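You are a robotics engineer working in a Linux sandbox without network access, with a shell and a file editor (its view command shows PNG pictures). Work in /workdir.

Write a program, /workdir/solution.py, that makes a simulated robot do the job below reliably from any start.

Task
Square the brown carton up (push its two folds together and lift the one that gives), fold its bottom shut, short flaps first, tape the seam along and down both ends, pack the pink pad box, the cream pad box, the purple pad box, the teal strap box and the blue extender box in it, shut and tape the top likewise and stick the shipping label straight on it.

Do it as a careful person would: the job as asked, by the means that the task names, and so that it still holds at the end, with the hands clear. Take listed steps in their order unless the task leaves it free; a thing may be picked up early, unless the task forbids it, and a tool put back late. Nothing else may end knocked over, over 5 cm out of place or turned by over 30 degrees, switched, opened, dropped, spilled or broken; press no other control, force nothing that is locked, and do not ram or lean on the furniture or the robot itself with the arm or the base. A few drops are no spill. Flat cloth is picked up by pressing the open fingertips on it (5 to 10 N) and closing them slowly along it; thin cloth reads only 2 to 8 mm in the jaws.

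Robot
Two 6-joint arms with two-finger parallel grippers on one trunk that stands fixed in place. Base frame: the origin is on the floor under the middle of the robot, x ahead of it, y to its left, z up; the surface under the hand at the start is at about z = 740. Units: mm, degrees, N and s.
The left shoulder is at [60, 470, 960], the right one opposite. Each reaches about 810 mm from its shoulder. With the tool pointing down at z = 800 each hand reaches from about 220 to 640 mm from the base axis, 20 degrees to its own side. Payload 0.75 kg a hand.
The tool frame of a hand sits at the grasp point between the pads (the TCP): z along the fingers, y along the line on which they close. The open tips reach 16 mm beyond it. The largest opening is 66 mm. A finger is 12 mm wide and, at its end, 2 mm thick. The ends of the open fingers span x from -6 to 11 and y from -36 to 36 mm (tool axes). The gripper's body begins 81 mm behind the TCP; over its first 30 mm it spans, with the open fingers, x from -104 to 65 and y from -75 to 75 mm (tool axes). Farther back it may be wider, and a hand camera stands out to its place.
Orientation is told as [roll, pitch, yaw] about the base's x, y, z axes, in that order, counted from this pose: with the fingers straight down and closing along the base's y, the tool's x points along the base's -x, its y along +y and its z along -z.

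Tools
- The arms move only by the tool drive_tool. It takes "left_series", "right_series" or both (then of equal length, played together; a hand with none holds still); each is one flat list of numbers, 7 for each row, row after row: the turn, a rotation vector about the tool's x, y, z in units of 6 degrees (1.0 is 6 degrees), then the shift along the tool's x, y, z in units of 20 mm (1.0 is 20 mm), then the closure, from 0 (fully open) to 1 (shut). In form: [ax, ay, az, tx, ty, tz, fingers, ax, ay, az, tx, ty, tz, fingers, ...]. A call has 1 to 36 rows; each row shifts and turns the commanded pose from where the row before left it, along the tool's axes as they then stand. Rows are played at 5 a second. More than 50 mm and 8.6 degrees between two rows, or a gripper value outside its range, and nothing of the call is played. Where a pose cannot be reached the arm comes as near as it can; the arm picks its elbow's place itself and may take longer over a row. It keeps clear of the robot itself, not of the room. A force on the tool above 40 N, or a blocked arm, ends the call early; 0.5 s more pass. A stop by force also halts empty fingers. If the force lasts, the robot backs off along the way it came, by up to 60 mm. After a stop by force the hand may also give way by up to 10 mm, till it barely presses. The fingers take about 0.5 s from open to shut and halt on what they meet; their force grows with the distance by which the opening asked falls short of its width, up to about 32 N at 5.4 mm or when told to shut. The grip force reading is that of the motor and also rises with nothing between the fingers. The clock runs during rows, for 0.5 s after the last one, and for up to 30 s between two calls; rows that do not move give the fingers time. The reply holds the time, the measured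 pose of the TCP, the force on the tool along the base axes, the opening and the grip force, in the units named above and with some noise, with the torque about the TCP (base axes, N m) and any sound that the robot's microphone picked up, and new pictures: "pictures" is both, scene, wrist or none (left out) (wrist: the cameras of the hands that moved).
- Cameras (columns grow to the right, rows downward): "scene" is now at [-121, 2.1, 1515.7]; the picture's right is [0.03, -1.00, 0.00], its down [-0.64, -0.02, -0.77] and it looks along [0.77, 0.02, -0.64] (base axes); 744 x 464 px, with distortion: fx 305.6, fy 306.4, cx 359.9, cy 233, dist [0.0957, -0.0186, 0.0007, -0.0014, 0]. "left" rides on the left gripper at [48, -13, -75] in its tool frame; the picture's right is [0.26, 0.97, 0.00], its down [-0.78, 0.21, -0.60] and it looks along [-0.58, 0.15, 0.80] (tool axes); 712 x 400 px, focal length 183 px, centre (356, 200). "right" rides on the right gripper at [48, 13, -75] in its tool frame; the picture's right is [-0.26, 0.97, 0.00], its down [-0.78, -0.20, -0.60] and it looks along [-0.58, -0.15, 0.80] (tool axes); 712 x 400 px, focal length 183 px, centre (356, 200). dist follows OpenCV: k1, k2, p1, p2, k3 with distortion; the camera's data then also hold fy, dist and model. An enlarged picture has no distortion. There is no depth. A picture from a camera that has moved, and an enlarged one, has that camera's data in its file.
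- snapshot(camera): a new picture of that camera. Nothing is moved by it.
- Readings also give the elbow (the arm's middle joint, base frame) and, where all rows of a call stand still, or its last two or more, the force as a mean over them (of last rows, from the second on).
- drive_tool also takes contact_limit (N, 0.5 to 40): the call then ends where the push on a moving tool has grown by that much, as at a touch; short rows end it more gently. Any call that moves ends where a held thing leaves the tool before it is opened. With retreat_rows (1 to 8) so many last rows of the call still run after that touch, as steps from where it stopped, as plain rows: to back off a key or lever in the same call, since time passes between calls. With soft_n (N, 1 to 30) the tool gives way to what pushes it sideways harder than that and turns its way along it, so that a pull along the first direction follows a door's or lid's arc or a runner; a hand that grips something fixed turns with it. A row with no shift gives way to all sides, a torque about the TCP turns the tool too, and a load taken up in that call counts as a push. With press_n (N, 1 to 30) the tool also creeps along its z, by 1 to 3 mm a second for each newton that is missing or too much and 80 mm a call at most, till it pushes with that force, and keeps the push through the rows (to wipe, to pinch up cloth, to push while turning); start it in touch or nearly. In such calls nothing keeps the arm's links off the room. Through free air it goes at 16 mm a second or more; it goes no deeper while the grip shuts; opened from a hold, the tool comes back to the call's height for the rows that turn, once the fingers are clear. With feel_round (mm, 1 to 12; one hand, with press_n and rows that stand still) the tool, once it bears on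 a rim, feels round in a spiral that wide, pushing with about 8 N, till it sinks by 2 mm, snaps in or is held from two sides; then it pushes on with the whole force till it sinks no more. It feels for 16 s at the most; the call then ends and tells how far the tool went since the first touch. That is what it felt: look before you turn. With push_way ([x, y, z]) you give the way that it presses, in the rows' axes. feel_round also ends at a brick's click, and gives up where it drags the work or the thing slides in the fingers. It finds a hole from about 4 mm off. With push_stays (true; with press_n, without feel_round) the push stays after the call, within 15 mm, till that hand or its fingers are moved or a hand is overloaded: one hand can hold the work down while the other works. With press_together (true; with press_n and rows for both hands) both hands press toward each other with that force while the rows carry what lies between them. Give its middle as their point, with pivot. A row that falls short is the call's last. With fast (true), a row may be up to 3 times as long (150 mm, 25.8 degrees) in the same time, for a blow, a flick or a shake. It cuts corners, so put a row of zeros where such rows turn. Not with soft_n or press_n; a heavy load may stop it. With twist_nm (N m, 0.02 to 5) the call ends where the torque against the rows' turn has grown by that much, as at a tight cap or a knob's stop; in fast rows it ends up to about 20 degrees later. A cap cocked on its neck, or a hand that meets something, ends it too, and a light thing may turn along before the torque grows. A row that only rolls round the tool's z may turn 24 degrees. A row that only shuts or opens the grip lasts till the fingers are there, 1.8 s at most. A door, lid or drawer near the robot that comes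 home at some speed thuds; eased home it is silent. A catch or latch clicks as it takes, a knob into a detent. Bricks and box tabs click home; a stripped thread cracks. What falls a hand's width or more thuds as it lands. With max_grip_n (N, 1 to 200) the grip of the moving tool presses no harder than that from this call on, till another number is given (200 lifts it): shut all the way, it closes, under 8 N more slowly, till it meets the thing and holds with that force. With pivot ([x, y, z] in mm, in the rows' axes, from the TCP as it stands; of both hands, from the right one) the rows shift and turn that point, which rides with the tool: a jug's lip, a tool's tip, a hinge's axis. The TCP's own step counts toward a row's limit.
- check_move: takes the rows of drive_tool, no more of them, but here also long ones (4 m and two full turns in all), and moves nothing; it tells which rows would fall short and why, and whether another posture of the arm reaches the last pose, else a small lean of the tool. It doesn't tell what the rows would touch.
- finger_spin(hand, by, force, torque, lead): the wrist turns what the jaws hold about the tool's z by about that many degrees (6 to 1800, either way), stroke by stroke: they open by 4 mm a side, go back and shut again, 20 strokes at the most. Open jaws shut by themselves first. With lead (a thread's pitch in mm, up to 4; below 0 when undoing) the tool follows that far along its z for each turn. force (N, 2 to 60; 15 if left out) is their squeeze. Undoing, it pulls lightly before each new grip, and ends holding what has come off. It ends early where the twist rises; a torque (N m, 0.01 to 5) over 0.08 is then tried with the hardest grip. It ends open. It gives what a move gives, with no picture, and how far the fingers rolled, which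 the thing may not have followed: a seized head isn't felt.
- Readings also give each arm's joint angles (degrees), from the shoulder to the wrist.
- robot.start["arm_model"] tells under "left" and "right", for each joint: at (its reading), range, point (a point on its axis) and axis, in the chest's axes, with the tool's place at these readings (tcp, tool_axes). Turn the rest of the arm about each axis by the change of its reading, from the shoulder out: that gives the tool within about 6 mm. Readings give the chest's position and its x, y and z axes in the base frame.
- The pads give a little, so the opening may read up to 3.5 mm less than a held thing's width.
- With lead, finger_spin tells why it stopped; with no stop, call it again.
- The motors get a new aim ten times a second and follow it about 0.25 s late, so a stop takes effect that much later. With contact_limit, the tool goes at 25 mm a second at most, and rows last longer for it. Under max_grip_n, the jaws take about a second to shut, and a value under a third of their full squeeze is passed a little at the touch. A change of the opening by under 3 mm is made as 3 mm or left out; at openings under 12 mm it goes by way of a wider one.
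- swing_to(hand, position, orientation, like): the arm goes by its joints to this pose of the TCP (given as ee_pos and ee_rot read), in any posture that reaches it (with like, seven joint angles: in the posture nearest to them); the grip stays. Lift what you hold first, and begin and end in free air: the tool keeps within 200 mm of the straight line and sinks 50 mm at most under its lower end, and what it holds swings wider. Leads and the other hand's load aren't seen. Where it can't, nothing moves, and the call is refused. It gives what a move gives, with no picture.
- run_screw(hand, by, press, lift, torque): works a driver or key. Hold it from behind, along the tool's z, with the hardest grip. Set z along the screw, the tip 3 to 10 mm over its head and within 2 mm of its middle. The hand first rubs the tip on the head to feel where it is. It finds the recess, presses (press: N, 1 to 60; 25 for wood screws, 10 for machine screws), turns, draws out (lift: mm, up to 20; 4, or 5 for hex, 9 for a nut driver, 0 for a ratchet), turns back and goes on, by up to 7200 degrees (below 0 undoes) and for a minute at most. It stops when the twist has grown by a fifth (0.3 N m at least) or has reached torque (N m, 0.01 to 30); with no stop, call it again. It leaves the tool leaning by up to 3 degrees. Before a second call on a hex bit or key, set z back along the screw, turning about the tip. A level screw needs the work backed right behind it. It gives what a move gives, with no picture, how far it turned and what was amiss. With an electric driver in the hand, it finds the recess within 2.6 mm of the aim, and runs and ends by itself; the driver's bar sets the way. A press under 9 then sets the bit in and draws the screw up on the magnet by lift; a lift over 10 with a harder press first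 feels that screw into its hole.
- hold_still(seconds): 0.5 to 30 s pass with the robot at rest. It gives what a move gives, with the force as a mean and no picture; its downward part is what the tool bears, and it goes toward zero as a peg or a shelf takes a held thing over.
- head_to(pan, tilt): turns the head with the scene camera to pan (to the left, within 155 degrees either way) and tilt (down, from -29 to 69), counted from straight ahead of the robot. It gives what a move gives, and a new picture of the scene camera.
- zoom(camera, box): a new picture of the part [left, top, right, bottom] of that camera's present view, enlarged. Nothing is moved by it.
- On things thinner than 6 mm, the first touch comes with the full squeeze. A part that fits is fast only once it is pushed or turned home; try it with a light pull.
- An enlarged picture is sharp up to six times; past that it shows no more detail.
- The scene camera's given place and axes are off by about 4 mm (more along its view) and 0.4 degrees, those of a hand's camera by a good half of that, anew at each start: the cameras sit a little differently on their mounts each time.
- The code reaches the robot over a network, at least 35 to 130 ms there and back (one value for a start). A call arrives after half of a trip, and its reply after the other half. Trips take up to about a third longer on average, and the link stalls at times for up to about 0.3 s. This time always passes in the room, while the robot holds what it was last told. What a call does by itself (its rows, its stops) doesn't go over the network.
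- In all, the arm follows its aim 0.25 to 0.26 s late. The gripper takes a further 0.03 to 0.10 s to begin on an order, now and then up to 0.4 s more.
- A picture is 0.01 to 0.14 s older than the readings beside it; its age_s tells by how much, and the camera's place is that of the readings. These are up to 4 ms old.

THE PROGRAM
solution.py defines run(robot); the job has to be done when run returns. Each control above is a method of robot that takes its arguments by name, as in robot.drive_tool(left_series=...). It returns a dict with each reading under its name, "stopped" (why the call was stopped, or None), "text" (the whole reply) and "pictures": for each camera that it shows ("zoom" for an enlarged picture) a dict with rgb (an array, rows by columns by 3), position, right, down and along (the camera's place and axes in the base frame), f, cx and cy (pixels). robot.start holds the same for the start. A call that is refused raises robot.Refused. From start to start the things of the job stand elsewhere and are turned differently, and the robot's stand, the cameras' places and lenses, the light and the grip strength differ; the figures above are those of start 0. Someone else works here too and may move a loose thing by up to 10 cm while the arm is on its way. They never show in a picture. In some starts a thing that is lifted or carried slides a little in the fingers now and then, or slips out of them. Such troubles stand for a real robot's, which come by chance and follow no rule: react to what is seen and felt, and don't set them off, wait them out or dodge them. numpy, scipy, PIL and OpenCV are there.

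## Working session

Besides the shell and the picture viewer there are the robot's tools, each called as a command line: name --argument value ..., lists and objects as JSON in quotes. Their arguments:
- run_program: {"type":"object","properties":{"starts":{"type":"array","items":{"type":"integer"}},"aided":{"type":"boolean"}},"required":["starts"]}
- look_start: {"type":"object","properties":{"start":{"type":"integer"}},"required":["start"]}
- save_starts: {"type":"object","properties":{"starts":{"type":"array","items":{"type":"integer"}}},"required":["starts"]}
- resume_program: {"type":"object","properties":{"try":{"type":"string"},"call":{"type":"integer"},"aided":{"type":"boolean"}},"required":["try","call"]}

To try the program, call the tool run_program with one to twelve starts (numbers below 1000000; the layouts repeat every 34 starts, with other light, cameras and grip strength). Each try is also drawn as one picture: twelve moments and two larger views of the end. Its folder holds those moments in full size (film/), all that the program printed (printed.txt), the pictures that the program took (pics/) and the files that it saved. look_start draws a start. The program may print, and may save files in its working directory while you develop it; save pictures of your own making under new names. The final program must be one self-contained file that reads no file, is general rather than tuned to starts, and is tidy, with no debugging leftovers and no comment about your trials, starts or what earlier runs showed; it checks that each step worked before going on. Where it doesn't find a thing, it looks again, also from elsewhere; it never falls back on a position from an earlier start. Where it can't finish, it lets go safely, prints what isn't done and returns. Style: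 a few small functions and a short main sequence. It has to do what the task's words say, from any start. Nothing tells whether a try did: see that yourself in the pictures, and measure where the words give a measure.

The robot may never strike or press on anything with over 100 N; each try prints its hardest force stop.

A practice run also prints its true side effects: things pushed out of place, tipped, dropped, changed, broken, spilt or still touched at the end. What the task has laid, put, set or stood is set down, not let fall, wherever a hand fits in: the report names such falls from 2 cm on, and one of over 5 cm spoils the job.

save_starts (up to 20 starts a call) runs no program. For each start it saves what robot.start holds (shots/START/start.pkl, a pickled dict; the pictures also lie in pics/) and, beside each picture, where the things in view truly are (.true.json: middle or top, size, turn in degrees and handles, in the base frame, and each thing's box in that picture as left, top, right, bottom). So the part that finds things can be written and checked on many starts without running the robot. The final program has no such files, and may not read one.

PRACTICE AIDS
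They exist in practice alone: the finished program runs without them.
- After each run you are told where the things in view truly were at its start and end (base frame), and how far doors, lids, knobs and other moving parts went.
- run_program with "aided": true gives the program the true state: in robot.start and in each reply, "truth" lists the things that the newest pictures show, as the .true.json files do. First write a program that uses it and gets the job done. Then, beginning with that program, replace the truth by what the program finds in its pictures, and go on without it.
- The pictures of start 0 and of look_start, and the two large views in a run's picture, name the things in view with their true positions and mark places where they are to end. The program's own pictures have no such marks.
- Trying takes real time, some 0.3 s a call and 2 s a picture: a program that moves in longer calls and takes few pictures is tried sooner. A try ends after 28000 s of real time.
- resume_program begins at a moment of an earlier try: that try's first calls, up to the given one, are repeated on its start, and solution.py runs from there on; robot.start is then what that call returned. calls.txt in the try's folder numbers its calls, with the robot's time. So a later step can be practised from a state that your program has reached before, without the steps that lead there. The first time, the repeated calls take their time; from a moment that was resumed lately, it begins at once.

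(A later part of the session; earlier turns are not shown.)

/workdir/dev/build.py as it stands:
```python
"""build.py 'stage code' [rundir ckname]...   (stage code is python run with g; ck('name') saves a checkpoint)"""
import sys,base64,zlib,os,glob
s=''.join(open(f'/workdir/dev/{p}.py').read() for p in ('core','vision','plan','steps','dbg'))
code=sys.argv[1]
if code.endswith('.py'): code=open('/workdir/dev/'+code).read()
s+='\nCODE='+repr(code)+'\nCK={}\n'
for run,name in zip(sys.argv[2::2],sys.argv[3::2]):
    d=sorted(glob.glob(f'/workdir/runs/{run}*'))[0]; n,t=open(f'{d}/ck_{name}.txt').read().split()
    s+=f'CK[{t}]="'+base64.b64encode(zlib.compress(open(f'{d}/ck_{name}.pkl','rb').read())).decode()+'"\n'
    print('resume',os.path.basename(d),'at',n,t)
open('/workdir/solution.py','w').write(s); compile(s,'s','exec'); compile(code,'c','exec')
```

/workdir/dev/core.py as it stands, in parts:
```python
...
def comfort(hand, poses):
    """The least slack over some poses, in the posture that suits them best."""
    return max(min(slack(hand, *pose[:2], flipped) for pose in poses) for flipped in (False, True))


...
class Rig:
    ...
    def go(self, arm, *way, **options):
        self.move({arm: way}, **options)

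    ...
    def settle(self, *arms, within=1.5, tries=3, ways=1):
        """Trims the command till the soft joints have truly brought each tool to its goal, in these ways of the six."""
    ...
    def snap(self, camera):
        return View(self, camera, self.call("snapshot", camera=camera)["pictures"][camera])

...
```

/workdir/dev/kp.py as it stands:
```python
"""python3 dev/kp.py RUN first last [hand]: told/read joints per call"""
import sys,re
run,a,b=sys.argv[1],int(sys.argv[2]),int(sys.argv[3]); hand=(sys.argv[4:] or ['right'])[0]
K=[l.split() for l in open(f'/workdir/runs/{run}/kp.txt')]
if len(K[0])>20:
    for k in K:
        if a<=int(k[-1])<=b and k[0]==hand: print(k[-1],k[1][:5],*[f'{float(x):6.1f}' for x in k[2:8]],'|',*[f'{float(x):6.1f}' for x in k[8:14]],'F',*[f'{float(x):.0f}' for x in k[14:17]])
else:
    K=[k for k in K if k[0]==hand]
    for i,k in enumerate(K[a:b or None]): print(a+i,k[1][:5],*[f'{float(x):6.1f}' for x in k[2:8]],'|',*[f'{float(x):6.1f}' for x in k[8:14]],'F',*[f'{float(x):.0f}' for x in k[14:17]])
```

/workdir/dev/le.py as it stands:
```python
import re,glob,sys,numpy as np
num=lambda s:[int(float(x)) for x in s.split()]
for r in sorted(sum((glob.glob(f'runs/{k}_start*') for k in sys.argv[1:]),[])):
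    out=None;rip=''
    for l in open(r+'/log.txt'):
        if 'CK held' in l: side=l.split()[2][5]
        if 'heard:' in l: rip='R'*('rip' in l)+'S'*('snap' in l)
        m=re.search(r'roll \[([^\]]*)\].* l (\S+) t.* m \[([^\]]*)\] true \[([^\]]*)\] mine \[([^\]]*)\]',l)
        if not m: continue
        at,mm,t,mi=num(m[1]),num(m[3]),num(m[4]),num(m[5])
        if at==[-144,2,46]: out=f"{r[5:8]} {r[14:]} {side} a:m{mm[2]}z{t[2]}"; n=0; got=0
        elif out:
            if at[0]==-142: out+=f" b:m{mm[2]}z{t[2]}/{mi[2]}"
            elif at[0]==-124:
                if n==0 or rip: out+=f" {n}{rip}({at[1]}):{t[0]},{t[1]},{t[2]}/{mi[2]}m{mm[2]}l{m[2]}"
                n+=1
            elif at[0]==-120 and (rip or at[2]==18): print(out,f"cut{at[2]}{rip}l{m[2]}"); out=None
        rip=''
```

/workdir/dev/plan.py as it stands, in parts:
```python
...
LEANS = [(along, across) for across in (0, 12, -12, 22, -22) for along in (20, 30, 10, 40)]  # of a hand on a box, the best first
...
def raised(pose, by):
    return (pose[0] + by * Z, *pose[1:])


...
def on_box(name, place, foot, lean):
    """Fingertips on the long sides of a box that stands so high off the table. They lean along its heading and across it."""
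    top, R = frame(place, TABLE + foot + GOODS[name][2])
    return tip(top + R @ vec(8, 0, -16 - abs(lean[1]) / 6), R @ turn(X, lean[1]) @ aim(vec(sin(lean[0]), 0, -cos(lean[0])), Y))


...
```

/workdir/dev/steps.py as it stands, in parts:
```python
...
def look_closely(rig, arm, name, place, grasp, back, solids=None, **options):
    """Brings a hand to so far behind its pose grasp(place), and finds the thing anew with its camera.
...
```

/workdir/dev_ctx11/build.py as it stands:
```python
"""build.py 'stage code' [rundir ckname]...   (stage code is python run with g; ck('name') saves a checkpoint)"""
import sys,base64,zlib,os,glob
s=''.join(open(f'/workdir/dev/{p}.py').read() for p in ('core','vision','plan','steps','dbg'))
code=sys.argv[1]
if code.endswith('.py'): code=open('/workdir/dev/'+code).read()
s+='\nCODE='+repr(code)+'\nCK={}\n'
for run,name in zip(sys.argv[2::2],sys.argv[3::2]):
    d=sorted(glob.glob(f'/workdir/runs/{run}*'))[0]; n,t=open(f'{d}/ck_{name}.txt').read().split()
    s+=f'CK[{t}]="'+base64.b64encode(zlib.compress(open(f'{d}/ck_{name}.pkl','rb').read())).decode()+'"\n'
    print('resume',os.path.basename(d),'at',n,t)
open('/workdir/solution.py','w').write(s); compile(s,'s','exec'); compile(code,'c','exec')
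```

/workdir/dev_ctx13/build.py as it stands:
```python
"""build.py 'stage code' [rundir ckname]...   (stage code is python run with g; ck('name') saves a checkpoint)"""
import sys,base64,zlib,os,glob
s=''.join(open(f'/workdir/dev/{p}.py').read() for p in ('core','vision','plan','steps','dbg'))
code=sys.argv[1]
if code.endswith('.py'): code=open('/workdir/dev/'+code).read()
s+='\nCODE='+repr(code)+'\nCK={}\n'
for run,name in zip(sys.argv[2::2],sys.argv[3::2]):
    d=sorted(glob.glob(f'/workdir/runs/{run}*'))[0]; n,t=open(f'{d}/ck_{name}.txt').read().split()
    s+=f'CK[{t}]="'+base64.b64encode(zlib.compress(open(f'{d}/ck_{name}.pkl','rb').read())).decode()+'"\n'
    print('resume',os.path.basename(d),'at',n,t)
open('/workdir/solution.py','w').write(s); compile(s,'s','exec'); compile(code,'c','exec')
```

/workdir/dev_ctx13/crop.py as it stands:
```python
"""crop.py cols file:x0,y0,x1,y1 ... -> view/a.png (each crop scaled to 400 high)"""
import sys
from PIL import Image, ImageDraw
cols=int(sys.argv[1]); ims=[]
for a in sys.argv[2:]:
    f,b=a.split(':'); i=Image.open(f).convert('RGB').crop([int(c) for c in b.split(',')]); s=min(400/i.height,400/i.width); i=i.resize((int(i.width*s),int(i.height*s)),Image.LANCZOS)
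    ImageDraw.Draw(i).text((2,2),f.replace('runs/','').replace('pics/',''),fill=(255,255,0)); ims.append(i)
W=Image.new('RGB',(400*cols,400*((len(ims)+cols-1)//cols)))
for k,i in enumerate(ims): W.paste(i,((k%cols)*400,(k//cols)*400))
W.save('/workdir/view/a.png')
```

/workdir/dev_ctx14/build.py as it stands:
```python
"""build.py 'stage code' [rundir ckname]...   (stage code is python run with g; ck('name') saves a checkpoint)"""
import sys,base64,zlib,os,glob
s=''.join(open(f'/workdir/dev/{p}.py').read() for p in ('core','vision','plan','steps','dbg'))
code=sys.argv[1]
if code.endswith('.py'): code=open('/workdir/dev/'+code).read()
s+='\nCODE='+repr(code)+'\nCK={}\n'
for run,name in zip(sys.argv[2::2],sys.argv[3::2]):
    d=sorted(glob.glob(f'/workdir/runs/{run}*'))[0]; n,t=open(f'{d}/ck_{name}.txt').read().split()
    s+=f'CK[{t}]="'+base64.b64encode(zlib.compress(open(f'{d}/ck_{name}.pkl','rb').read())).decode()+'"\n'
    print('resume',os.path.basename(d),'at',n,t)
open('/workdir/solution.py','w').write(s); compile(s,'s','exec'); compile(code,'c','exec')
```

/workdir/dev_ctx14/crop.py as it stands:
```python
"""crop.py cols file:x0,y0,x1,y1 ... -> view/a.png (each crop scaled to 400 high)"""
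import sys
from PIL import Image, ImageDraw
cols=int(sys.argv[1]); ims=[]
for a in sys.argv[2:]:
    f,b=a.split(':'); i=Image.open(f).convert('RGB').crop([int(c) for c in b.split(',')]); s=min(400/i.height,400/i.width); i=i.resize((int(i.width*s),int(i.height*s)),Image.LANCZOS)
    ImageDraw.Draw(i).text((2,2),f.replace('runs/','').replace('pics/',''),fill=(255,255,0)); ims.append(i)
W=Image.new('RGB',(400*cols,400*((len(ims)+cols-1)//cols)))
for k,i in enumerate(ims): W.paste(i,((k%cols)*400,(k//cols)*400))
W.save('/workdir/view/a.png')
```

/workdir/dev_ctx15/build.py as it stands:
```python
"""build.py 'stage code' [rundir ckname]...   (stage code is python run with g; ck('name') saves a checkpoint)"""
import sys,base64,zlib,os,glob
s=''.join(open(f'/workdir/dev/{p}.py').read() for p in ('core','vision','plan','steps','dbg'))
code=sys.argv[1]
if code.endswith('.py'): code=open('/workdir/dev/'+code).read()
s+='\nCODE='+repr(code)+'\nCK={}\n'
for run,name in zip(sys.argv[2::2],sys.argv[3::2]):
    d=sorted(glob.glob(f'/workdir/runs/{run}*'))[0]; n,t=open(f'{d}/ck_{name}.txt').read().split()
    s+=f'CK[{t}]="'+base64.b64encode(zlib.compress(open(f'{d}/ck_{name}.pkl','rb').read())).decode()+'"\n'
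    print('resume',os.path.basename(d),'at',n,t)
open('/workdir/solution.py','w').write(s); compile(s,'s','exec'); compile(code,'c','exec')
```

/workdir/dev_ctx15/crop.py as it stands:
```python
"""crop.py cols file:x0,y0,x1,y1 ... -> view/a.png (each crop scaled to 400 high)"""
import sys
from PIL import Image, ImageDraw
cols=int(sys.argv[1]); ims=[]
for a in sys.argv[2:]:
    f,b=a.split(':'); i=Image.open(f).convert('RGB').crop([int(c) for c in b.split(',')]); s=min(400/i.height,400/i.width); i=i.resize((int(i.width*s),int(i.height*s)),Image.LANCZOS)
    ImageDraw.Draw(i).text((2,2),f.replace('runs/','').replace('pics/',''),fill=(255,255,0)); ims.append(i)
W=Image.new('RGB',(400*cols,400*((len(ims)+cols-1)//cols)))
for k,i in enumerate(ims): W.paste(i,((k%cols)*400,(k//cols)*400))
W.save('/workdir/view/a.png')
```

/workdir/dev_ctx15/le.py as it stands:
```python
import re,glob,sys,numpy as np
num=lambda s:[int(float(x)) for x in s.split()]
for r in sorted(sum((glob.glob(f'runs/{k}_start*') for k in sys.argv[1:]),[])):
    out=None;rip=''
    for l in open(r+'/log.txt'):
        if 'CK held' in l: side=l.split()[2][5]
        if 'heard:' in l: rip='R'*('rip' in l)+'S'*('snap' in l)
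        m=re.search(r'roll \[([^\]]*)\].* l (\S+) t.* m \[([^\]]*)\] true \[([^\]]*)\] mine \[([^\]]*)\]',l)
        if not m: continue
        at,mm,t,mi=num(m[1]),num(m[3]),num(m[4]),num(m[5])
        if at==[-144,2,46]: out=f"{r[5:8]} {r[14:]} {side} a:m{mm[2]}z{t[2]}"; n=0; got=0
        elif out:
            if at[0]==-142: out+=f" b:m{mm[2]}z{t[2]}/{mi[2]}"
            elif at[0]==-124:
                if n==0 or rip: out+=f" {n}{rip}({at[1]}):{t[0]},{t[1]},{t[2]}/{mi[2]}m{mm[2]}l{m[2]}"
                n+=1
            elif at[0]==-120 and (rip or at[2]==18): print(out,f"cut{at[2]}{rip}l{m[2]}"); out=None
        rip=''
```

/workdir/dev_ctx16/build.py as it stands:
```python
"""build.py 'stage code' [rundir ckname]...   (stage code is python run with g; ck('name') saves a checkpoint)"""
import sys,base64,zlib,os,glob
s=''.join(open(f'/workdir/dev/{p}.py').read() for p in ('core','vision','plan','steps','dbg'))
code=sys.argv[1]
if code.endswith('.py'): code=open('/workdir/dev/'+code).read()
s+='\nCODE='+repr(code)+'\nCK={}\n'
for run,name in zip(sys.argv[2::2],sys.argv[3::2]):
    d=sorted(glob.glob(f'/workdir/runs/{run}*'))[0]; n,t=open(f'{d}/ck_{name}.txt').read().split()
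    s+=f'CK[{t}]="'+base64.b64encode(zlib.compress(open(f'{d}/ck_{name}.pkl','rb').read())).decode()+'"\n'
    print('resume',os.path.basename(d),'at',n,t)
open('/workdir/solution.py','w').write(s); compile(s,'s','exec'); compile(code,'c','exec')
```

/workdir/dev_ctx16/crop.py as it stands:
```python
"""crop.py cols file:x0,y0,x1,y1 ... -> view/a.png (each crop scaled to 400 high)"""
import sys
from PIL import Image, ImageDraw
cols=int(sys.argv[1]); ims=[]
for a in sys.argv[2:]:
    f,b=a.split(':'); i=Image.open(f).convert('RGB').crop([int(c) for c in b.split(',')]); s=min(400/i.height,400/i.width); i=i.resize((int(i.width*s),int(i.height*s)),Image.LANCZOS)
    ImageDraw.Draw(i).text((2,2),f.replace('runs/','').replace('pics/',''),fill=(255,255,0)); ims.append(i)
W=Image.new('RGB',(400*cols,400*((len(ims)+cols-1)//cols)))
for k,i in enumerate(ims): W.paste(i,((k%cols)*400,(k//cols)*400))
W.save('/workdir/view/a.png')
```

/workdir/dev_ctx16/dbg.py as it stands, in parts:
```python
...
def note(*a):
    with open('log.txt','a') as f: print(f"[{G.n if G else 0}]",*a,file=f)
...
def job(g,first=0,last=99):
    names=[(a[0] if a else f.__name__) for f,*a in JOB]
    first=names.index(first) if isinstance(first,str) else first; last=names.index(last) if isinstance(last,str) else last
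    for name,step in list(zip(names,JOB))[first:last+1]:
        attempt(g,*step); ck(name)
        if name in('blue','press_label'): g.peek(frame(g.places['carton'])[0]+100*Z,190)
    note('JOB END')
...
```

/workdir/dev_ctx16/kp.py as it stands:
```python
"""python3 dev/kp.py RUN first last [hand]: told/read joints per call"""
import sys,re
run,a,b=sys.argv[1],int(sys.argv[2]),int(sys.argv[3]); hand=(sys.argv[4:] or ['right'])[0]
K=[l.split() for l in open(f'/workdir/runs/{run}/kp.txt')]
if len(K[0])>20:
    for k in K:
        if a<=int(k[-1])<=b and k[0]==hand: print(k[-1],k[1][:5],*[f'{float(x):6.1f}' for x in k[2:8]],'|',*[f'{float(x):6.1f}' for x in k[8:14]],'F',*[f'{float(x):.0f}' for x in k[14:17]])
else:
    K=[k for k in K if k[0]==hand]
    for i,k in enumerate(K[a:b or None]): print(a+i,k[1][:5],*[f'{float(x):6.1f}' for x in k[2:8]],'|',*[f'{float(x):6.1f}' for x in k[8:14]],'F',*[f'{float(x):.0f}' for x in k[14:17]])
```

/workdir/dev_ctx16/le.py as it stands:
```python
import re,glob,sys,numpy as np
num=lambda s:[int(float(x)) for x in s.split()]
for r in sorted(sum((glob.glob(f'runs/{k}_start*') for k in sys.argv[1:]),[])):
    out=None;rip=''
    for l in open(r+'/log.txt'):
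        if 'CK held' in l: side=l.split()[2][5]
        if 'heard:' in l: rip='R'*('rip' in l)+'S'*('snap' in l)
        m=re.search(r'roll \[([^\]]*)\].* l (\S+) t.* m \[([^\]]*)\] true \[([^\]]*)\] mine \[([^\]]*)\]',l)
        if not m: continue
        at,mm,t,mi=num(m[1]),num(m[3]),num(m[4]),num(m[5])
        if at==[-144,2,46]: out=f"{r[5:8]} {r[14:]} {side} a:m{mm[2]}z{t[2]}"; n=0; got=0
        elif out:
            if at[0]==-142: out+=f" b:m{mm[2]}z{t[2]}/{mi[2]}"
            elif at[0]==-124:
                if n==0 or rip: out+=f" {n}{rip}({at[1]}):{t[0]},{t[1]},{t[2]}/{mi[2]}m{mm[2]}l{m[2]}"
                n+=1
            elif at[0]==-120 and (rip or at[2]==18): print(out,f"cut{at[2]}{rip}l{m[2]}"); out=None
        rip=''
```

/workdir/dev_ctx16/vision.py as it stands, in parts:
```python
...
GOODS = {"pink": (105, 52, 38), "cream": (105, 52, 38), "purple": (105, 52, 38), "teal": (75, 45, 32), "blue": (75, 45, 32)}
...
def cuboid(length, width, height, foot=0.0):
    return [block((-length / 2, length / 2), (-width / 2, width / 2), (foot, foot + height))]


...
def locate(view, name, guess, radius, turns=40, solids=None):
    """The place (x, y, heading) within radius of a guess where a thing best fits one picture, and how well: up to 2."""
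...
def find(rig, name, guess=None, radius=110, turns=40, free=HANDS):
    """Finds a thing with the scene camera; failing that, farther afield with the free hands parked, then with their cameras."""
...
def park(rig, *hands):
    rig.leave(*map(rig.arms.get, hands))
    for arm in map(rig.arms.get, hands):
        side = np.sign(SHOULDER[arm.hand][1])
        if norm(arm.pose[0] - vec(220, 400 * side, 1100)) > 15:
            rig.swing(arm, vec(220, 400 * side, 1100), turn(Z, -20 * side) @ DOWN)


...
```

View /workdir/view/a.png

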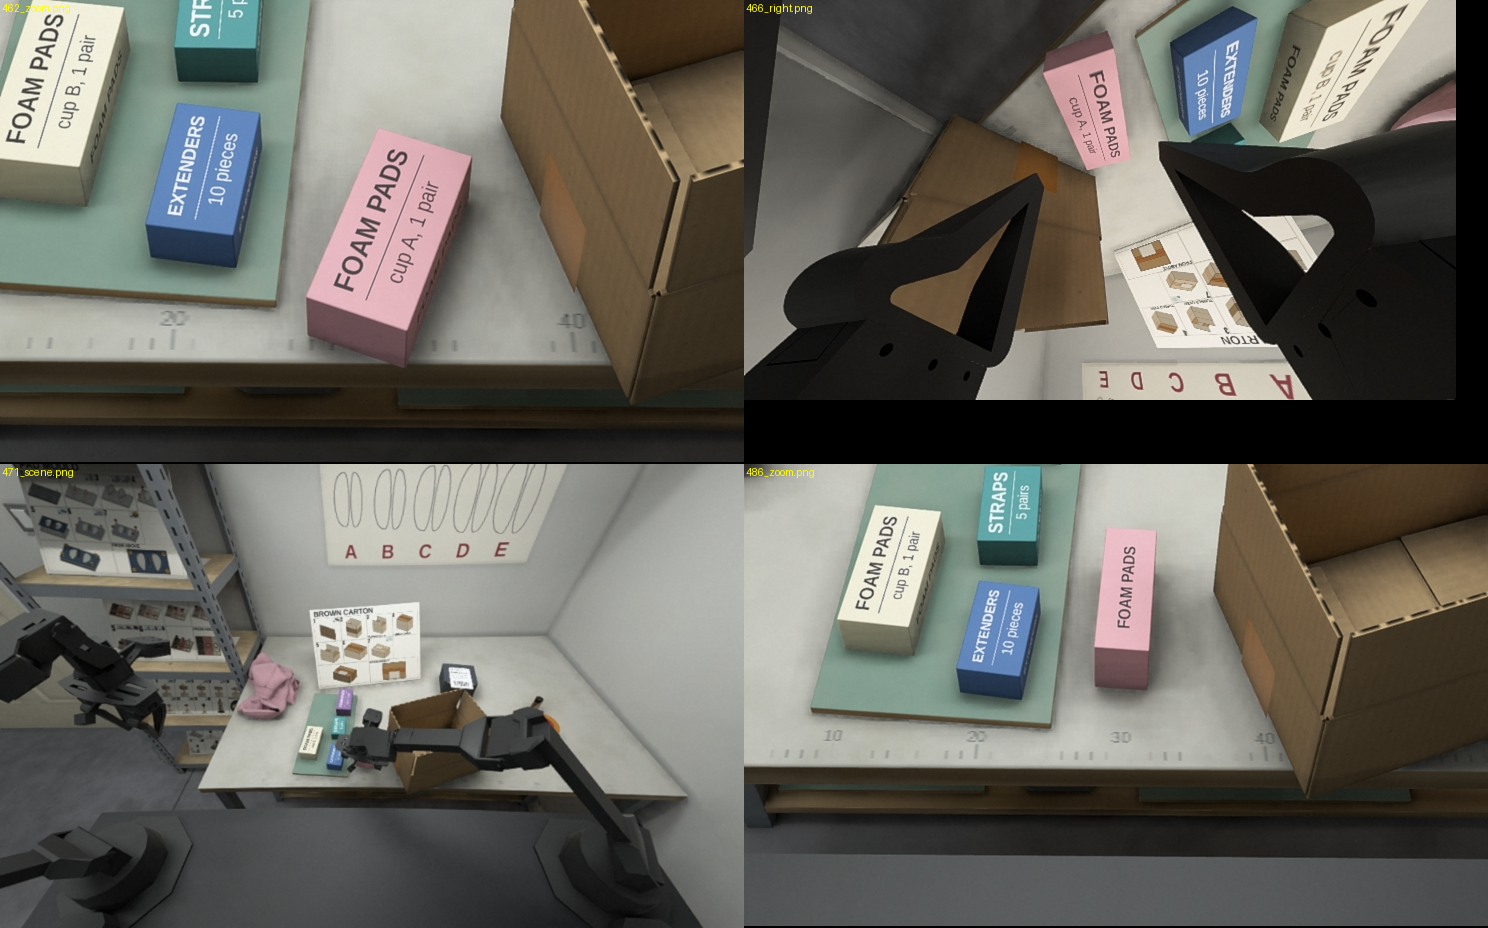

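```bash
cd /workdir && python3 dev/crop.py 1 runs/106_start129/pics/471_scene.png:280,200,450,340 2>&1 | tail -1; python3 dev/kp.py 106_start129 419 434 right | cut -c1-150 | tail -24
```

```text
420 drive   66.1   44.4   71.4  -23.1   62.9   96.2 |   66.3   44.6   71.8  -22.9   62.6   96.6 F 2 7 4
421 drive   66.1   45.8   71.8  -23.4   61.4   97.4 |   66.2   46.0   72.0  -23.5   61.4   97.5 F -3 -5 4
422 drive   66.3   45.9   71.0  -22.8   61.7   96.8 |   66.2   46.2   71.7  -23.1   61.7   97.1 F -7 -19 4
423 drive   66.3   48.1   71.8  -23.6   59.3   98.2 |   66.3   46.8   71.5  -24.0   59.2   98.6 F -3 -8 16
429 drive   66.3   48.1   71.8  -23.6   59.3   98.2 |   66.4   48.5   71.6  -23.6   59.0   98.3 F 1 1 3
430 drive   67.2   42.7   70.1  -22.4   63.2   96.7 |   67.2   45.5   70.9  -22.5   63.1   96.9 F -0 -4 -7
431 drive   67.2   42.7   70.1  -22.4   63.2   96.7 |   67.2   45.5   70.7  -22.5   63.3   96.8 F -0 -3 -8
432 drive   67.9   40.5   68.5  -21.6   67.2   95.3 |   67.8   43.1   69.9  -21.6   66.5   95.6 F -0 -4 -8
434 drive   68.9   -1.7   85.1  -21.6   66.4   95.8 |   68.7    0.1   85.5  -21.6   66.5   95.8 F 6 14 8
```

View /workdir/view/a.png

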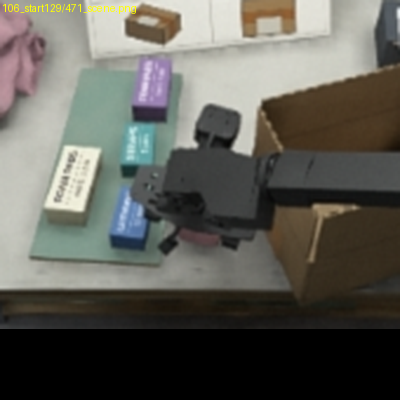

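```bash
cd /workdir && for s in 111:290 119:279 136:276; do n=${s%:*}; l=${s#*:}; echo "== $n"; sed -n "$((l-4)),$((l+12))p" runs/106_start$n/log.txt | grep -v "carton with\|where\|best" | cut -c1-170; done; echo; python3 dev/le.py 106 | grep -A0 "124\|130" | cut -c1-420
```

```text
== 111
[568]   locate cream right [338.4  14.9  20.5] score 0.80 match 0.98
[568]   seen [336.6  15.4  19.9] [338.4  14.9  20.5] [338.0, 11.0, 759.0] yaw 19.0 tilt 0
[572]   astride R p[340.9  12.  772.7] e[ 0.2 -3.8 -4.4] er[-0.4  0.1 -0.3] F[ -8. -16.   4.] w66.0
[573]   at box R p[340.4  18.8 777.9] e[-0.4  3.1  0.8] er[0.4 0.  0.1] F[ -3. -10.  -2.] w66.0
[574] FAILED pack the cream box is not in the hand C [489.0, -170.0, 792.0] -72.0 tilt 90 back.b=90 back.wall=88 front.b=90 left.b=90 left.wall=92
[589]   locate cream scene [420.7  22.1  19.7] score 0.91 match 1.00
[593]   locate cream left [421.8  23.3 200.2] score 0.92 match 1.00
[593]   seen [420.7  22.1 199.7] [421.8  23.3 200.2] [422.0, 17.0, 759.0] yaw 19.0 tilt 0
[602]   astride L p[415.   24.1 779.5] e[-0.8 -0.4  4. ] er[-0.3 -0.2 -0.2] F[-1.  1.  5.] w65.3
== 119
[536]   seen [439.4 204.2  19.1] [433.  205.5  19.1] [432.0, 199.0, 764.0] yaw 19.0 tilt 0
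[541]   astride L p[435.1 206.1 779.7] e[-0.2 -0.2  0.6] er[ 0.   0.1 -0.1] F[ 1. -2.  6.] w65.9
[541]   at box L p[435.1 206.1 779.7] e[-0.2 -0.2  0.6] er[ 0.   0.1 -0.1] F[ 1. -2.  6.] w65.9
[543]   ! drive_tool ['stopped in row 6 (left hand): the held thing left the tool; the commanded pose is now the measured one']
[543] FAILED pack a move was cut short: stopped in row 6 (left hand): the held thing left the tool; the commanded pose is now the measured one C(old) [484.0, -170.0, 792.
[561]   locate teal scene [444.9 208.7  17.3] score 0.81 match 1.00
[564]   locate teal left [439.1 210.8  17.2] score 0.75 match 1.00
[564]   seen [444.9 208.7  17.3] [439.1 210.8  17.2] [438.0, 204.0, 764.0] yaw 17.0 tilt 0
[571]   astride L p[441.4 211.  779.6] e[-0.1 -0.5  0.6] er[-0.  -0.2 -0.2] F[ 2. -1.  6.] w65.9
== 136
[534]   locate teal left [444.2 194.3  -8. ] score 0.75 match 1.00
[534]   seen [447.1 194.3  -7.6] [444.2 194.3  -8. ] [440.0, 193.0, 764.0] yaw -8.0 tilt 0
[541]   astride L p[446.2 193.3 778.6] e[-0.5 -0.6 -0.4] er[-0.3 -0.1  0.3] F[ 1. -1.  5.] w65.5
[541]   at box L p[446.2 193.3 778.6] e[-0.5 -0.6 -0.4] er[-0.3 -0.1  0.3] F[ 1. -1.  5.] w65.5
[542] FAILED pack the teal box is not in the hand C [486.0, -169.0, 792.0] -72.0 tilt 90 back.wall=88 left.b=90 left.wall=92
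[557]   locate teal scene [507.1 194.9  -8.6] score 0.80 match 0.98
[560]   locate teal left [504.  195.3  -9.1] score 0.76 match 1.00
[560]   seen [507.1 194.9  -8.6] [504.  195.3  -9.1] [500.0, 193.0, 764.0] yaw -9.0 tilt 0
[566]   astride L p[506.6 194.  778.9] e[ 0.1 -0.9 -0.1] er[-0.2 -0.1  0.1] F[-0.  0.  5.] w65.9

106 124 b a:m7z-15 b:m7z-11/-8 0R(0):-140,-3,-16/-10m8l48 cut34Sl24
106 124 b a:m6z-13 b:m7z-10/-7 0(0):-140,-3,-18/-11m8l48 4R(0):-140,-10,-16/2m6l48 6R(-24):-141,-13,-40/-18m5l48 cut48RSl42
106 124 t a:m6z-13 b:m6z-11/-7 0(0):-138,-1,-12/-8m6l49 5R(0):-140,-4,-13/5m6l50 6R(-16):-138,-6,-29/-9m6l50 cut42Sl38
--
106 130 b a:m5z-8 b:m0z-18/-16 0(-6):-142,1,-12/-10m2l50 18S(-26):-102,26,26/28m-11l69 cut18l32
106 130 b a:m8z-12 b:m16z-17/-16 0R(0):-140,-5,-21/-17m14l49 cut48Rl46
106 130 t a:m6z-6 b:m14z-18/-14 0(0):-139,-2,-16/-12m10l50 3R(0):-140,1,-9/-3m6l52 4R(-16):-142,2,-24/-17m5l52 cut48Rl47
```

```bash
cd /workdir && sed -n 1,60p dev/vision.py | sed -n 1,75p && sed -n '/^def job/,$p' dev/dbg.py | head -24
```

```text
TINTS = {"grey": (0, 0), "card": (0.55, 0.06), "tape": (1.3, 0.15), "red": (1.1, -0.5), "board": (-0.13, 0.12),
         "pink": (0.18, -0.17), "rose": (0.05, -0.11), "cream": (0.13, 0.03), "purple": (-0.16, -0.24), "teal": (-0.47, 0.19), "blue": (-0.6, -0.04)}
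KINDRED = {"card": ("tape",), "pink": ("rose",), "red": ("pink",), "tape": ("card", "red", "pink")}


class Target:
    """How a kind of thing stands out in a picture: where it is, where it may be hidden, and a signal for its edges."""

    def __init__(self, view, kind):
        self.view = view
        light, warm, green = tints(view.colour)
        names = np.array(list(TINTS))[np.argmin([(warm - w)**2 + 3 * (green - g)**2 for w, g in TINTS.values()], axis=0)]
        pale = np.isin(names, ("grey", "cream"))
        hidden = (light < 0.2) | np.isin(names, list(GOODS) if kind == "board" else [])
        if kind == "white":
            mask, signal, hidden = pale & (light > 0.7), view.colour[..., 2], hidden & False
        elif kind == "black":
            mask, signal, hidden = hidden, -light, hidden & False
        else:
            mask = np.isin(names, [kind, *KINDRED.get(kind, ())])
            signal = np.mean(view.colour, -1) * (np.dstack([warm, green]) @ (unit(TINTS[kind] * vec(1, 3))))
            if kind == "cream":
                lit = (pale & (light > 0.85)).astype(np.float32)
                glare = pale & (light * cv2.blur(lit, (240, 240)) > 1.07 * cv2.blur(light * lit, (240, 240)))
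                mask, signal = mask | glare, np.where(glare, 0.15, signal)
        self.layers = np.dstack([mask & ~hidden, hidden, signal]).astype(np.float32)


def search(target, solids, guess, radius, turns):
    """The place within radius of the guess, at one of these turns, whose outline best covers the thing. With a score up to 1."""
    view, level = target.view, TABLE + np.vstack(solids)[:, 2].mean()
    size = np.linalg.norm(np.vstack(solids), axis=1).max() * 1.3 + 30
    cell = max(2.5, size / 45, radius / 90)
    half, small = int((radius + size) / cell), int(size / cell)
    grid = np.stack(np.meshgrid(*[np.arange(-half, half + 1) * cell] * 2), -1)
    points = np.dstack([grid + guess[:2], np.full(grid.shape[:2], level)])
    mask, hidden, _ = np.moveaxis(view.sample(target.layers, view.project(points).reshape(grid.shape)), -1, 0)
    seen = np.nan_to_num(2 * mask + hidden - 1)
    best = -1.0, guess
    for yaw in guess[2] + np.array(turns):
        cover = np.zeros((2 * small + 1,) * 2, np.float32)
        for solid in placed(solids, *guess[:2], yaw):
            shadow = view.eye[:2] + (solid - view.eye)[:, :2] * (level - view.eye[2]) / (solid[:, 2:] - view.eye[2])
            cv2.fillConvexPoly(cover, cv2.convexHull(np.round((shadow - guess[:2]) / cell + small).astype(np.int32)), 1)
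        ring = cv2.dilate(cover, np.ones((7, 7), np.uint8)) - cover
        score = cv2.filter2D(seen, -1, cover / cover.sum() - ring / max(ring.sum(), 1)) / 2 - (np.linalg.norm(grid, axis=-1) > radius)
        at = np.unravel_index(score.argmax(), score.shape)
        if score[at] > best[0]:
            best = score[at], vec(*(guess[:2] + grid[at]), yaw)
    return best[1], best[0]


def outline(view, solids, spacing=7):
    """Points on the outline of some convex solids, as blends of two corners, with outward normals."""
    corners, first = np.vstack(solids), np.cumsum([0] + [len(s) for s in solids])
    pixels = np.clip(view.project(corners), -3000, 3000)
    cover = np.zeros(view.rgb.shape[:2], np.uint8)
    rows = []
def job(g,first=0,last=99):
    names=[(a[0] if a else f.__name__) for f,*a in JOB]
    first=names.index(first) if isinstance(first,str) else first; last=names.index(last) if isinstance(last,str) else last
    for name,step in list(zip(names,JOB))[first:last+1]:
        attempt(g,*step); ck(name)
        if name in('blue','press_label'): g.peek(frame(g.places['carton'])[0]+100*Z,190)
    note('JOB END')
def inspect_r(g,rim,R):
    w=rim+R@vec(LONG,0,-25); p=w+R@vec(90,-30,130)
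    g.swing(g.right,p,aim(w-p,-R[:,1])@turn(Y,20),(False,True)); v=g.snap('right')
    g.zoom([w+R@vec(0,a,b) for a in(-90,90) for b in(-60,50)],v)

def TEST(rig,name): return LEANS if rig.attempt or name=='purple' else LEANS[4:12] if name=='cream' else LEANS[12:]
```

```bash
cd /workdir && cat > dev/e120.py <<'EOF'
job(g,0,1)
for name in GOODS:
    arm=g.left
    place=find(g,name)
    place=max((place,place+180*Z),key=lambda p:comfort('left',[on_box(name,p,8,LEANS[0])]))
    grasp=lambda place:on_box(name,place,8,LEANS[0])
    solids=cuboid(*GOODS[name],8)
    try:
        place=look_closely(g,arm,name,place,grasp,105,solids)
    except Failed as e: note('X',name,e)
    pose=grasp(place)
    for up in (35,21):
        g.go(arm,raised(pose,up),step=12); g.settle(arm)
        seen,q=locate(g.snap('left'),name,place,25,8,solids)
        note('LAST',name,up,seen-place,round(q,2))
    g.go(arm,raised(pose,80)); park(g,'left')
EOF
python3 dev/build.py e120.py
```

```text
(no output)
```

run_program --starts '[102,129,111]' --aided true

```text
start 102: the program ran to its end; ended at 127 s after 125 calls; force stops 0; side effects: none; picture: runs/107_start102/film.png
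truly, at the start (base frame, mm): brown carton middle [421.0, -50.0, 742.0], turned -111.0 degrees; pink pad box middle [533.0, 261.0, 767.0], turned -9.0 degrees; brown carton inside top [379.0, -34.0, 828.0], turned -111.0 degrees; cream pad box middle [391.0, 290.0, 767.0], turned -14.0 degrees; purple pad box middle [560.0, 168.0, 767.0], turned -11.0 degrees; teal strap box middle [440.0, 192.0, 764.0], turned -8.0 degrees; blue extender box middle [330.0, 214.0, 764.0], turned -15.0 degrees; shipping label middle [717.0, -228.0, 815.0], turned -115.0 degrees; brown carton back bottom flap middle [273.0, -176.0, 752.0], turned to 0.0 degrees (shut 90.0, open 0.0); brown carton back wall middle [360.0, -209.0, 752.0], turned to 178.0 degrees (shut 90.0, open 0.0); brown carton front bottom flap middle [333.0, -17.0, 742.0], turned to 0.0 degrees (shut 90.0, open 0.0); brown carton left bottom flap middle [349.0, 15.0, 749.0], turned to 0.0 degrees (shut 90.0, open 0.0); brown carton left wall middle [433.0, -17.0, 749.0], turned to 2.0 degrees (shut 90.0, open 0.0); goods board middle [456.0, 233.0, 744.0], turned -101.0 degrees; brown carton back top flap middle [448.0, -242.0, 752.0], turned to 0.0 degrees (shut 90.0, open 0.0); brown carton front top flap middle [508.0, -84.0, 742.0], turned to 0.0 degrees (shut 90.0, open 0.0)
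truly, at the end (base frame, mm): brown carton middle [421.0, -50.0, 742.0], turned -111.0 degrees; pink pad box middle [533.0, 261.0, 767.0], turned -9.0 degrees; brown carton inside top [379.0, -34.0, 828.0], turned -111.0 degrees; cream pad box middle [391.0, 290.0, 767.0], turned -14.0 degrees; purple pad box middle [560.0, 168.0, 767.0], turned -11.0 degrees; teal strap box middle [440.0, 192.0, 764.0], turned -8.0 degrees; blue extender box middle [330.0, 214.0, 764.0], turned -15.0 degrees; shipping label middle [717.0, -228.0, 815.0], turned -115.0 degrees; brown carton back bottom flap middle [273.0, -176.0, 752.0], turned to 0.0 degrees (shut 90.0, open 0.0); brown carton back wall middle [360.0, -209.0, 752.0], turned to 178.0 degrees (shut 90.0, open 0.0); red tape gun middle [473.0, -443.0, 769.0], turned -11.0 degrees; brown carton back top flap middle [448.0, -242.0, 752.0], turned to 0.0 degrees (shut 90.0, open 0.0)
truly, parts that move: brown carton back bottom flap turns from 90 (shut) to 0 (open) degrees: 0 at the start, 0 to 0 on the way, 0 at the end; brown carton back wall turns from 90 (shut) to 0 (open) degrees: 178 at the start, 178 to 178 on the way, 178 at the end; brown carton front bottom flap turns from 90 (shut) to 0 (open) degrees: 0 at the start, 0 to 0 on the way, 0 at the end; brown carton left bottom flap turns from 90 (shut) to 0 (open) degrees: 0 at the start, 0 to 0 on the way, 0 at the end; brown carton left wall turns from 90 (shut) to 0 (open) degrees: 2 at the start, 2 to 2 on the way, 2 at the end; brown carton back top flap turns from 90 (shut) to 0 (open) degrees: 0 at the start, 0 to 0 on the way, 0 at the end; brown carton front top flap turns from 90 (shut) to 0 (open) degrees: 0 at the start, 0 to 0 on the way, 0 at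 the end; brown carton left top flap turns from 90 (shut) to 0 (open) degrees: 0 at the start, 0 to 0 on the way, 0 at the end

start 129: the program ran to its end; ended at 126 s after 121 calls; force stops 0; side effects: none; picture: runs/107_start129/film.png
truly, at the start (base frame, mm): pink pad box middle [562.0, 152.0, 767.0], turned -2.0 degrees; brown carton inside top [426.0, -123.0, 828.0], turned -100.0 degrees; cream pad box middle [418.0, 161.0, 767.0], turned -7.0 degrees; purple pad box middle [602.0, 63.0, 767.0], turned -4.0 degrees; teal strap box middle [479.0, 71.0, 764.0], turned -1.0 degrees; blue extender box middle [368.0, 78.0, 764.0], turned -8.0 degrees; shipping label middle [685.0, -367.0, 815.0], turned -98.0 degrees; brown carton back bottom flap middle [348.0, -282.0, 752.0], turned to 0.0 degrees (shut 90.0, open 0.0); brown carton front bottom flap middle [377.0, -115.0, 742.0], turned to 0.0 degrees (shut 90.0, open 0.0); brown carton left bottom flap middle [387.0, -81.0, 749.0], turned to 0.0 degrees (shut 90.0, open 0.0); brown carton back wall middle [440.0, -299.0, 752.0], turned to 178.0 degrees (shut 90.0, open 0.0); brown carton left wall middle [476.0, -97.0, 749.0], turned to 2.0 degrees (shut 90.0, open 0.0); brown carton back top flap middle [532.0, -315.0, 752.0], turned to 0.0 degrees (shut 90.0, open 0.0); goods board middle [490.0, 113.0, 744.0], turned -94.0 degrees; brown carton front top flap middle [562.0, -148.0, 742.0], turned to 0.0 degrees (shut 90.0, open 0.0); brown carton left top flap middle [564.0, -112.0, 749.0], turned to 0.0 degrees (shut 90.0, open 0.0)
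truly, at the end (base frame, mm): brown carton middle [470.0, -131.0, 742.0], turned -100.0 degrees; pink pad box middle [562.0, 152.0, 767.0], turned -2.0 degrees; brown carton inside top [426.0, -123.0, 828.0], turned -100.0 degrees; cream pad box middle [418.0, 161.0, 767.0], turned -7.0 degrees; purple pad box middle [602.0, 63.0, 767.0], turned -4.0 degrees; teal strap box middle [479.0, 71.0, 764.0], turned -1.0 degrees; blue extender box middle [382.0, 104.0, 764.0], turned -7.0 degrees; shipping label middle [685.0, -367.0, 815.0], turned -98.0 degrees; brown carton back bottom flap middle [348.0, -282.0, 752.0], turned to 0.0 degrees (shut 90.0, open 0.0); brown carton back wall middle [440.0, -299.0, 752.0], turned to 178.0 degrees (shut 90.0, open 0.0)
truly, parts that move: brown carton back bottom flap turns from 90 (shut) to 0 (open) degrees: 0 at the start, 0 to 0 on the way, 0 at the end; brown carton front bottom flap turns from 90 (shut) to 0 (open) degrees: 0 at the start, 0 to 0 on the way, 0 at the end; brown carton left bottom flap turns from 90 (shut) to 0 (open) degrees: 0 at the start, 0 to 0 on the way, 0 at the end; brown carton back wall turns from 90 (shut) to 0 (open) degrees: 178 at the start, 178 to 178 on the way, 178 at the end; brown carton left wall turns from 90 (shut) to 0 (open) degrees: 2 at the start, 2 to 2 on the way, 2 at the end; brown carton back top flap turns from 90 (shut) to 0 (open) degrees: 0 at the start, 0 to 0 on the way, 0 at the end; brown carton front top flap turns from 90 (shut) to 0 (open) degrees: 0 at the start, 0 to 0 on the way, 0 at the end; brown carton left top flap turns from 90 (shut) to 0 (open) degrees: 0 at the start, 0 to 0 on the way, 0 at the end

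start 111: the program ran to its end; ended at 131 s after 119 calls; force stops 0; side effects: none; picture: runs/107_start111/film.png
truly, at the start (base frame, mm): brown carton middle [456.0, 27.0, 742.0], turned -94.0 degrees; pink pad box middle [565.0, 323.0, 767.0], turned 2.0 degrees; brown carton inside top [412.0, 30.0, 828.0], turned -94.0 degrees; cream pad box middle [420.0, 323.0, 767.0], turned -3.0 degrees; purple pad box middle [610.0, 237.0, 767.0], turned 0.0 degrees; teal strap box middle [487.0, 237.0, 764.0], turned 3.0 degrees; blue extender box middle [375.0, 237.0, 764.0], turned -4.0 degrees; shipping label middle [686.0, -223.0, 815.0], turned -94.0 degrees; brown carton back bottom flap middle [351.0, -136.0, 752.0], turned to 0.0 degrees (shut 90.0, open 0.0); brown carton front bottom flap middle [363.0, 33.0, 742.0], turned to 0.0 degrees (shut 90.0, open 0.0); brown carton left bottom flap middle [369.0, 68.0, 749.0], turned to 0.0 degrees (shut 90.0, open 0.0); brown carton back wall middle [445.0, -143.0, 752.0], turned to 178.0 degrees (shut 90.0, open 0.0); goods board middle [495.0, 280.0, 744.0], turned -90.0 degrees; brown carton left wall middle [459.0, 62.0, 749.0], turned to 2.0 degrees (shut 90.0, open 0.0); brown carton back top flap middle [538.0, -149.0, 752.0], turned to 0.0 degrees (shut 90.0, open 0.0); brown carton front top flap middle [550.0, 20.0, 742.0], turned to 0.0 degrees (shut 90.0, open 0.0)
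truly, at the end (base frame, mm): brown carton middle [456.0, 27.0, 742.0], turned -94.0 degrees; pink pad box middle [565.0, 323.0, 767.0], turned 2.0 degrees; brown carton inside top [412.0, 30.0, 828.0], turned -94.0 degrees; cream pad box middle [391.0, 314.0, 767.0], turned -5.0 degrees; purple pad box middle [610.0, 237.0, 767.0], turned 0.0 degrees; teal strap box middle [487.0, 237.0, 764.0], turned 3.0 degrees; blue extender box middle [375.0, 237.0, 764.0], turned -4.0 degrees; shipping label middle [686.0, -223.0, 815.0], turned -94.0 degrees
truly, parts that move: brown carton back bottom flap turns from 90 (shut) to 0 (open) degrees: 0 at the start, 0 to 0 on the way, 0 at the end; brown carton front bottom flap turns from 90 (shut) to 0 (open) degrees: 0 at the start, 0 to 0 on the way, 0 at the end; brown carton left bottom flap turns from 90 (shut) to 0 (open) degrees: 0 at the start, 0 to 0 on the way, 0 at the end; brown carton back wall turns from 90 (shut) to 0 (open) degrees: 178 at the start, 178 to 178 on the way, 178 at the end; brown carton left wall turns from 90 (shut) to 0 (open) degrees: 2 at the start, 2 to 2 on the way, 2 at the end; brown carton back top flap turns from 90 (shut) to 0 (open) degrees: 0 at the start, 0 to 0 on the way, 0 at the end; brown carton front top flap turns from 90 (shut) to 0 (open) degrees: 0 at the start, 0 to 0 on the way, 0 at the end; brown carton left top flap turns from 90 (shut) to 0 (open) degrees: 0 at the start, 0 to 0 on the way, 0 at the end
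```

```bash
cd /workdir && for n in 102 129 111; do echo == $n; grep "LAST\| X \|locate .* left" runs/107_start$n/log.txt | grep -v carton | sed 's/locate //' | awk '/LAST/{print "   ",$0; next} /X /{print; next} {printf "%s s%s m%s ", $2, $(NF-2), $NF}' | cut -c1-130; done
```

```text
== 102
pink s0.28 m0.46 [49] X pink the pink is not seen in its place
pink s0.74 m0.90     [54] LAST pink 35 [-13.1  -0.2  -0.1] 1.64
pink s0.77 m0.89     [56] LAST pink 21 [-14.9   0.6   0.2] 1.65
cream s0.08 m0.26 [63] X cream the cream is not seen in its place
cream s0.07 m0.19     [66] LAST cream 35 [-1.5 -2.5 -0.7] 0.07
cream s0.21 m0.50     [68] LAST cream 21 [-0.8 -1.7  0.5] 0.21
purple s0.76 m1.00 purple s0.73 m1.00     [81] LAST purple 35 [-0.1  0.2  0.2] 1.73
purple s0.74 m1.00     [86] LAST purple 21 [-0.2  0.4  0.1] 1.74
teal s0.77 m1.00 teal s0.79 m1.00     [98] LAST teal 35 [-0.7  0.3 -0. ] 1.79
teal s0.78 m1.00     [101] LAST teal 21 [-0.8  0.5  0.1] 1.78
blue s0.79 m1.00 blue s0.80 m1.00     [115] LAST blue 35 [0.2 0.3 0.1] 1.8
blue s0.78 m0.98     [120] LAST blue 21 [-0.1  0.1 -0. ] 1.76
== 129
pink s0.94 m1.00 pink s0.85 m1.00     [53] LAST pink 35 [-0.1  0.1  0.1] 1.85
pink s0.88 m1.00     [55] LAST pink 21 [-0.6  0.2  0.1] 1.88
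cream s0.73 m1.00 cream s0.81 m1.00     [66] LAST cream 35 [-0.1 -0.  -0.4] 1.81
cream s0.83 m1.00     [68] LAST cream 21 [ 0.  -0.  -0.2] 1.83
purple s0.78 m1.00 purple s0.78 m0.95     [81] LAST purple 35 [-0.2  0.5  0. ] 1.73
purple s0.79 m1.00     [86] LAST purple 21 [-0.2  0.6  0.1] 1.79
teal s0.76 m0.95 teal s0.74 m0.90     [99] LAST teal 35 [-0.1  0.3 -0. ] 1.64
teal s0.77 m0.83     [104] LAST teal 21 [-0.2  0.5 -0.1] 1.6
blue s0.81 m1.00 blue s0.77 m0.90     [116] LAST blue 35 [15.4 26.7  0.1] 1.66
blue s0.72 m0.90     [118] LAST blue 21 [15.4 26.9  0.5] 1.62
== 111
pink s0.93 m1.00 pink s0.86 m1.00     [53] LAST pink 35 [-0.2  0.3  0.1] 1.86
pink s0.88 m1.00     [55] LAST pink 21 [-0.6  0.5  0.2] 1.88
cream s0.81 m1.00 cream s0.64 m0.92     [67] LAST cream 35 [-27.  -10.   -2.2] 1.56
cream s0.61 m0.86     [71] LAST cream 21 [-27.5  -9.8  -2.1] 1.47
purple s0.79 m1.00 purple s0.73 m1.00     [83] LAST purple 35 [-0.3  0.5  0. ] 1.73
purple s0.71 m1.00     [85] LAST purple 21 [-0.4  0.4  0. ] 1.71
teal s0.77 m0.95 teal s0.76 m0.95     [97] LAST teal 35 [ 0.   0.5 -0.1] 1.71
teal s0.76 m0.95     [100] LAST teal 21 [-0.1  0.6 -0. ] 1.71
blue s0.82 m1.00 blue s0.82 m1.00     [111] LAST blue 35 [0.4 0.1 0.1] 1.82
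blue s0.76 m0.96     [114] LAST blue 21 [0.3 0.3 0. ] 1.72
```

```bash
cd /workdir && cat dev/le.py | head -30; awk 'NR>=128 && NR<=166' runs/106_start124/log.txt | grep "roll\|heard\|grip" | tail -26 | cut -c1-175
```

```text
import re,glob,sys,numpy as np
num=lambda s:[int(float(x)) for x in s.split()]
for r in sorted(sum((glob.glob(f'runs/{k}_start*') for k in sys.argv[1:]),[])):
    out=None;rip=''
    for l in open(r+'/log.txt'):
        if 'CK held' in l: side=l.split()[2][5]
        if 'heard:' in l: rip='R'*('rip' in l)+'S'*('snap' in l)
        m=re.search(r'roll \[([^\]]*)\].* l (\S+) t.* m \[([^\]]*)\] true \[([^\]]*)\] mine \[([^\]]*)\]',l)
        if not m: continue
        at,mm,t,mi=num(m[1]),num(m[3]),num(m[4]),num(m[5])
        if at==[-144,2,46]: out=f"{r[5:8]} {r[14:]} {side} a:m{mm[2]}z{t[2]}"; n=0; got=0
        elif out:
            if at[0]==-142: out+=f" b:m{mm[2]}z{t[2]}/{mi[2]}"
            elif at[0]==-124:
                if n==0 or rip: out+=f" {n}{rip}({at[1]}):{t[0]},{t[1]},{t[2]}/{mi[2]}m{mm[2]}l{m[2]}"
                n+=1
            elif at[0]==-120 and (rip or at[2]==18): print(out,f"cut{at[2]}{rip}l{m[2]}"); out=None
        rip=''
[251]   ! drive_tool ['heard: rip']
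[251]   roll [-55.  -2.  12.] w 22.2 l 12 t -0 ax [1. 1.] m [ -3.  -1. -16.] true [-56.  -3.  13.] mine [-51.   0.  15.] F 12
[252]   locate roller scene [ 309.3 -188.7   -6.8] score 0.53 match 0.78
[253]   ! drive_tool ['heard: rip']
[253]   roll [-81.  -2.  12.] w 22.2 l 12 t -1 ax [-1.  1.] m [ -3.  -0. -16.] true [-81.  -6.  13.] mine [-77.  -1.  14.] F 13
[254]   locate roller scene [ 305.6 -163.1   -4.3] score 0.53 match 0.78
[255]   ! drive_tool ['heard: rip']
[255]   roll [-108.   -2.   12.] w 22.2 l 12 t -1 ax [-3.  0.] m [ -3.   0. -17.] true [-108.   -6.   13.] mine [-104.   -0.   15.] F 13
[256]   roll [-134.   14.   25.] w 21.8 l 22 t -3 ax [-3.  2.] m [2. 0. 6.] true [-149.  -15.    5.] mine [-136.   -3.    8.] F 20
[257]   roll [-144.    2.   46.] w 21.8 l 43 t 8 ax [ -2. -13.] m [ 2. -0.  7.] true [-159.  -12.  -15.] mine [-146.   -1.   -5.] F 25
[258]   grip [-0.1  2.2 -3.9 -0.8 -1.6 -2.1] 0.48 n 24 pivot 0.2 O-err [-0.9 -1.6  5.4] w 21.8 
[259]   roll [-142.    0.   47.] w 21.8 l 47 t 10 ax [ -1. -15.] m [ 2. -1.  7.] true [-150.    0.  -11.] mine [-144.    1.   -8.] F 4
[260]   roll [-138.    0.   48.] w 21.8 l 48 t 9 ax [ -1. -14.] m [ 2. -1.  9.] true [-146.    0.  -13.] mine [-140.    1.   -9.] F 6
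[261]   ! drive_tool ['heard: rip']
[261]   roll [-124.    0.   51.] w 22.2 l 48 t 8 ax [ -2. -15.] m [4. 1. 8.] true [-140.   -3.  -16.] mine [-130.   -0.  -10.] F 14
[262]   roll [-124.  -16.   51.] w 22.2 l 48 t 8 ax [ -2. -15.] m [3. 1. 4.] true [-138.   -3.  -29.] mine [-129.    0.  -23.] F 7
[263]   roll [-124.  -24.   51.] w 22.2 l 48 t 8 ax [ -2. -14.] m [4. 1. 6.] true [-139.   -3.  -38.] mine [-129.   -2.  -31.] F 6
[264]   roll [-124.  -26.   51.] w 22.6 l 49 t 6 ax [ -3. -13.] m [4. 0. 5.] true [-138.   -6.  -40.] mine [-126.   -2.  -31.] F 6
[265]   roll [-124.  -20.   51.] w 22.6 l 48 t 5 ax [ -3. -12.] m [ 4. -0.  7.] true [-139.   -6.  -37.] mine [-122.   -3.  -23.] F 14
[266]   roll [-124.  -26.   51.] w 23.4 l 48 t 4 ax [ -4. -11.] m [4. 1. 4.] true [-141.   -8.  -42.] mine [-117.   -6.  -21.] F 15
[267]   roll [-124.  -22.   51.] w 24.2 l 48 t 2 ax [ -6. -11.] m [4. 0. 6.] true [-139.  -11.  -40.] mine [-111.   -8.  -14.] F 22
[268]   roll [-120.  -34.   48.] w 24.2 l 38 t 4 ax [-10. -14.] m [ 3. -2. 11.] true [-155.  -19.  -68.] mine [-121.   -1.  -45.] F 27
[269]   roll [-120.  -34.   42.] w 24.2 l 32 t 3 ax [-10. -11.] m [ 2. -2. 11.] true [-156.  -19.  -64.] mine [-121.   -0.  -45.] F 24
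[270]   ! drive_tool ['heard: snap']
[270]   roll [-120.  -34.   34.] w 24.2 l 24 t -1 ax [-10.  -5.] m [ 2. -1.  9.] true [-157.  -20.  -56.] mine [-121.    1.  -43.] F 21
[281]   grip [-11.3  -0.1  -1.8   0.1   3.2  -0.3] 0.69 n 1 pivot 0.1 O-err [-3.8  0.8 -0.3] w 21.8 
```

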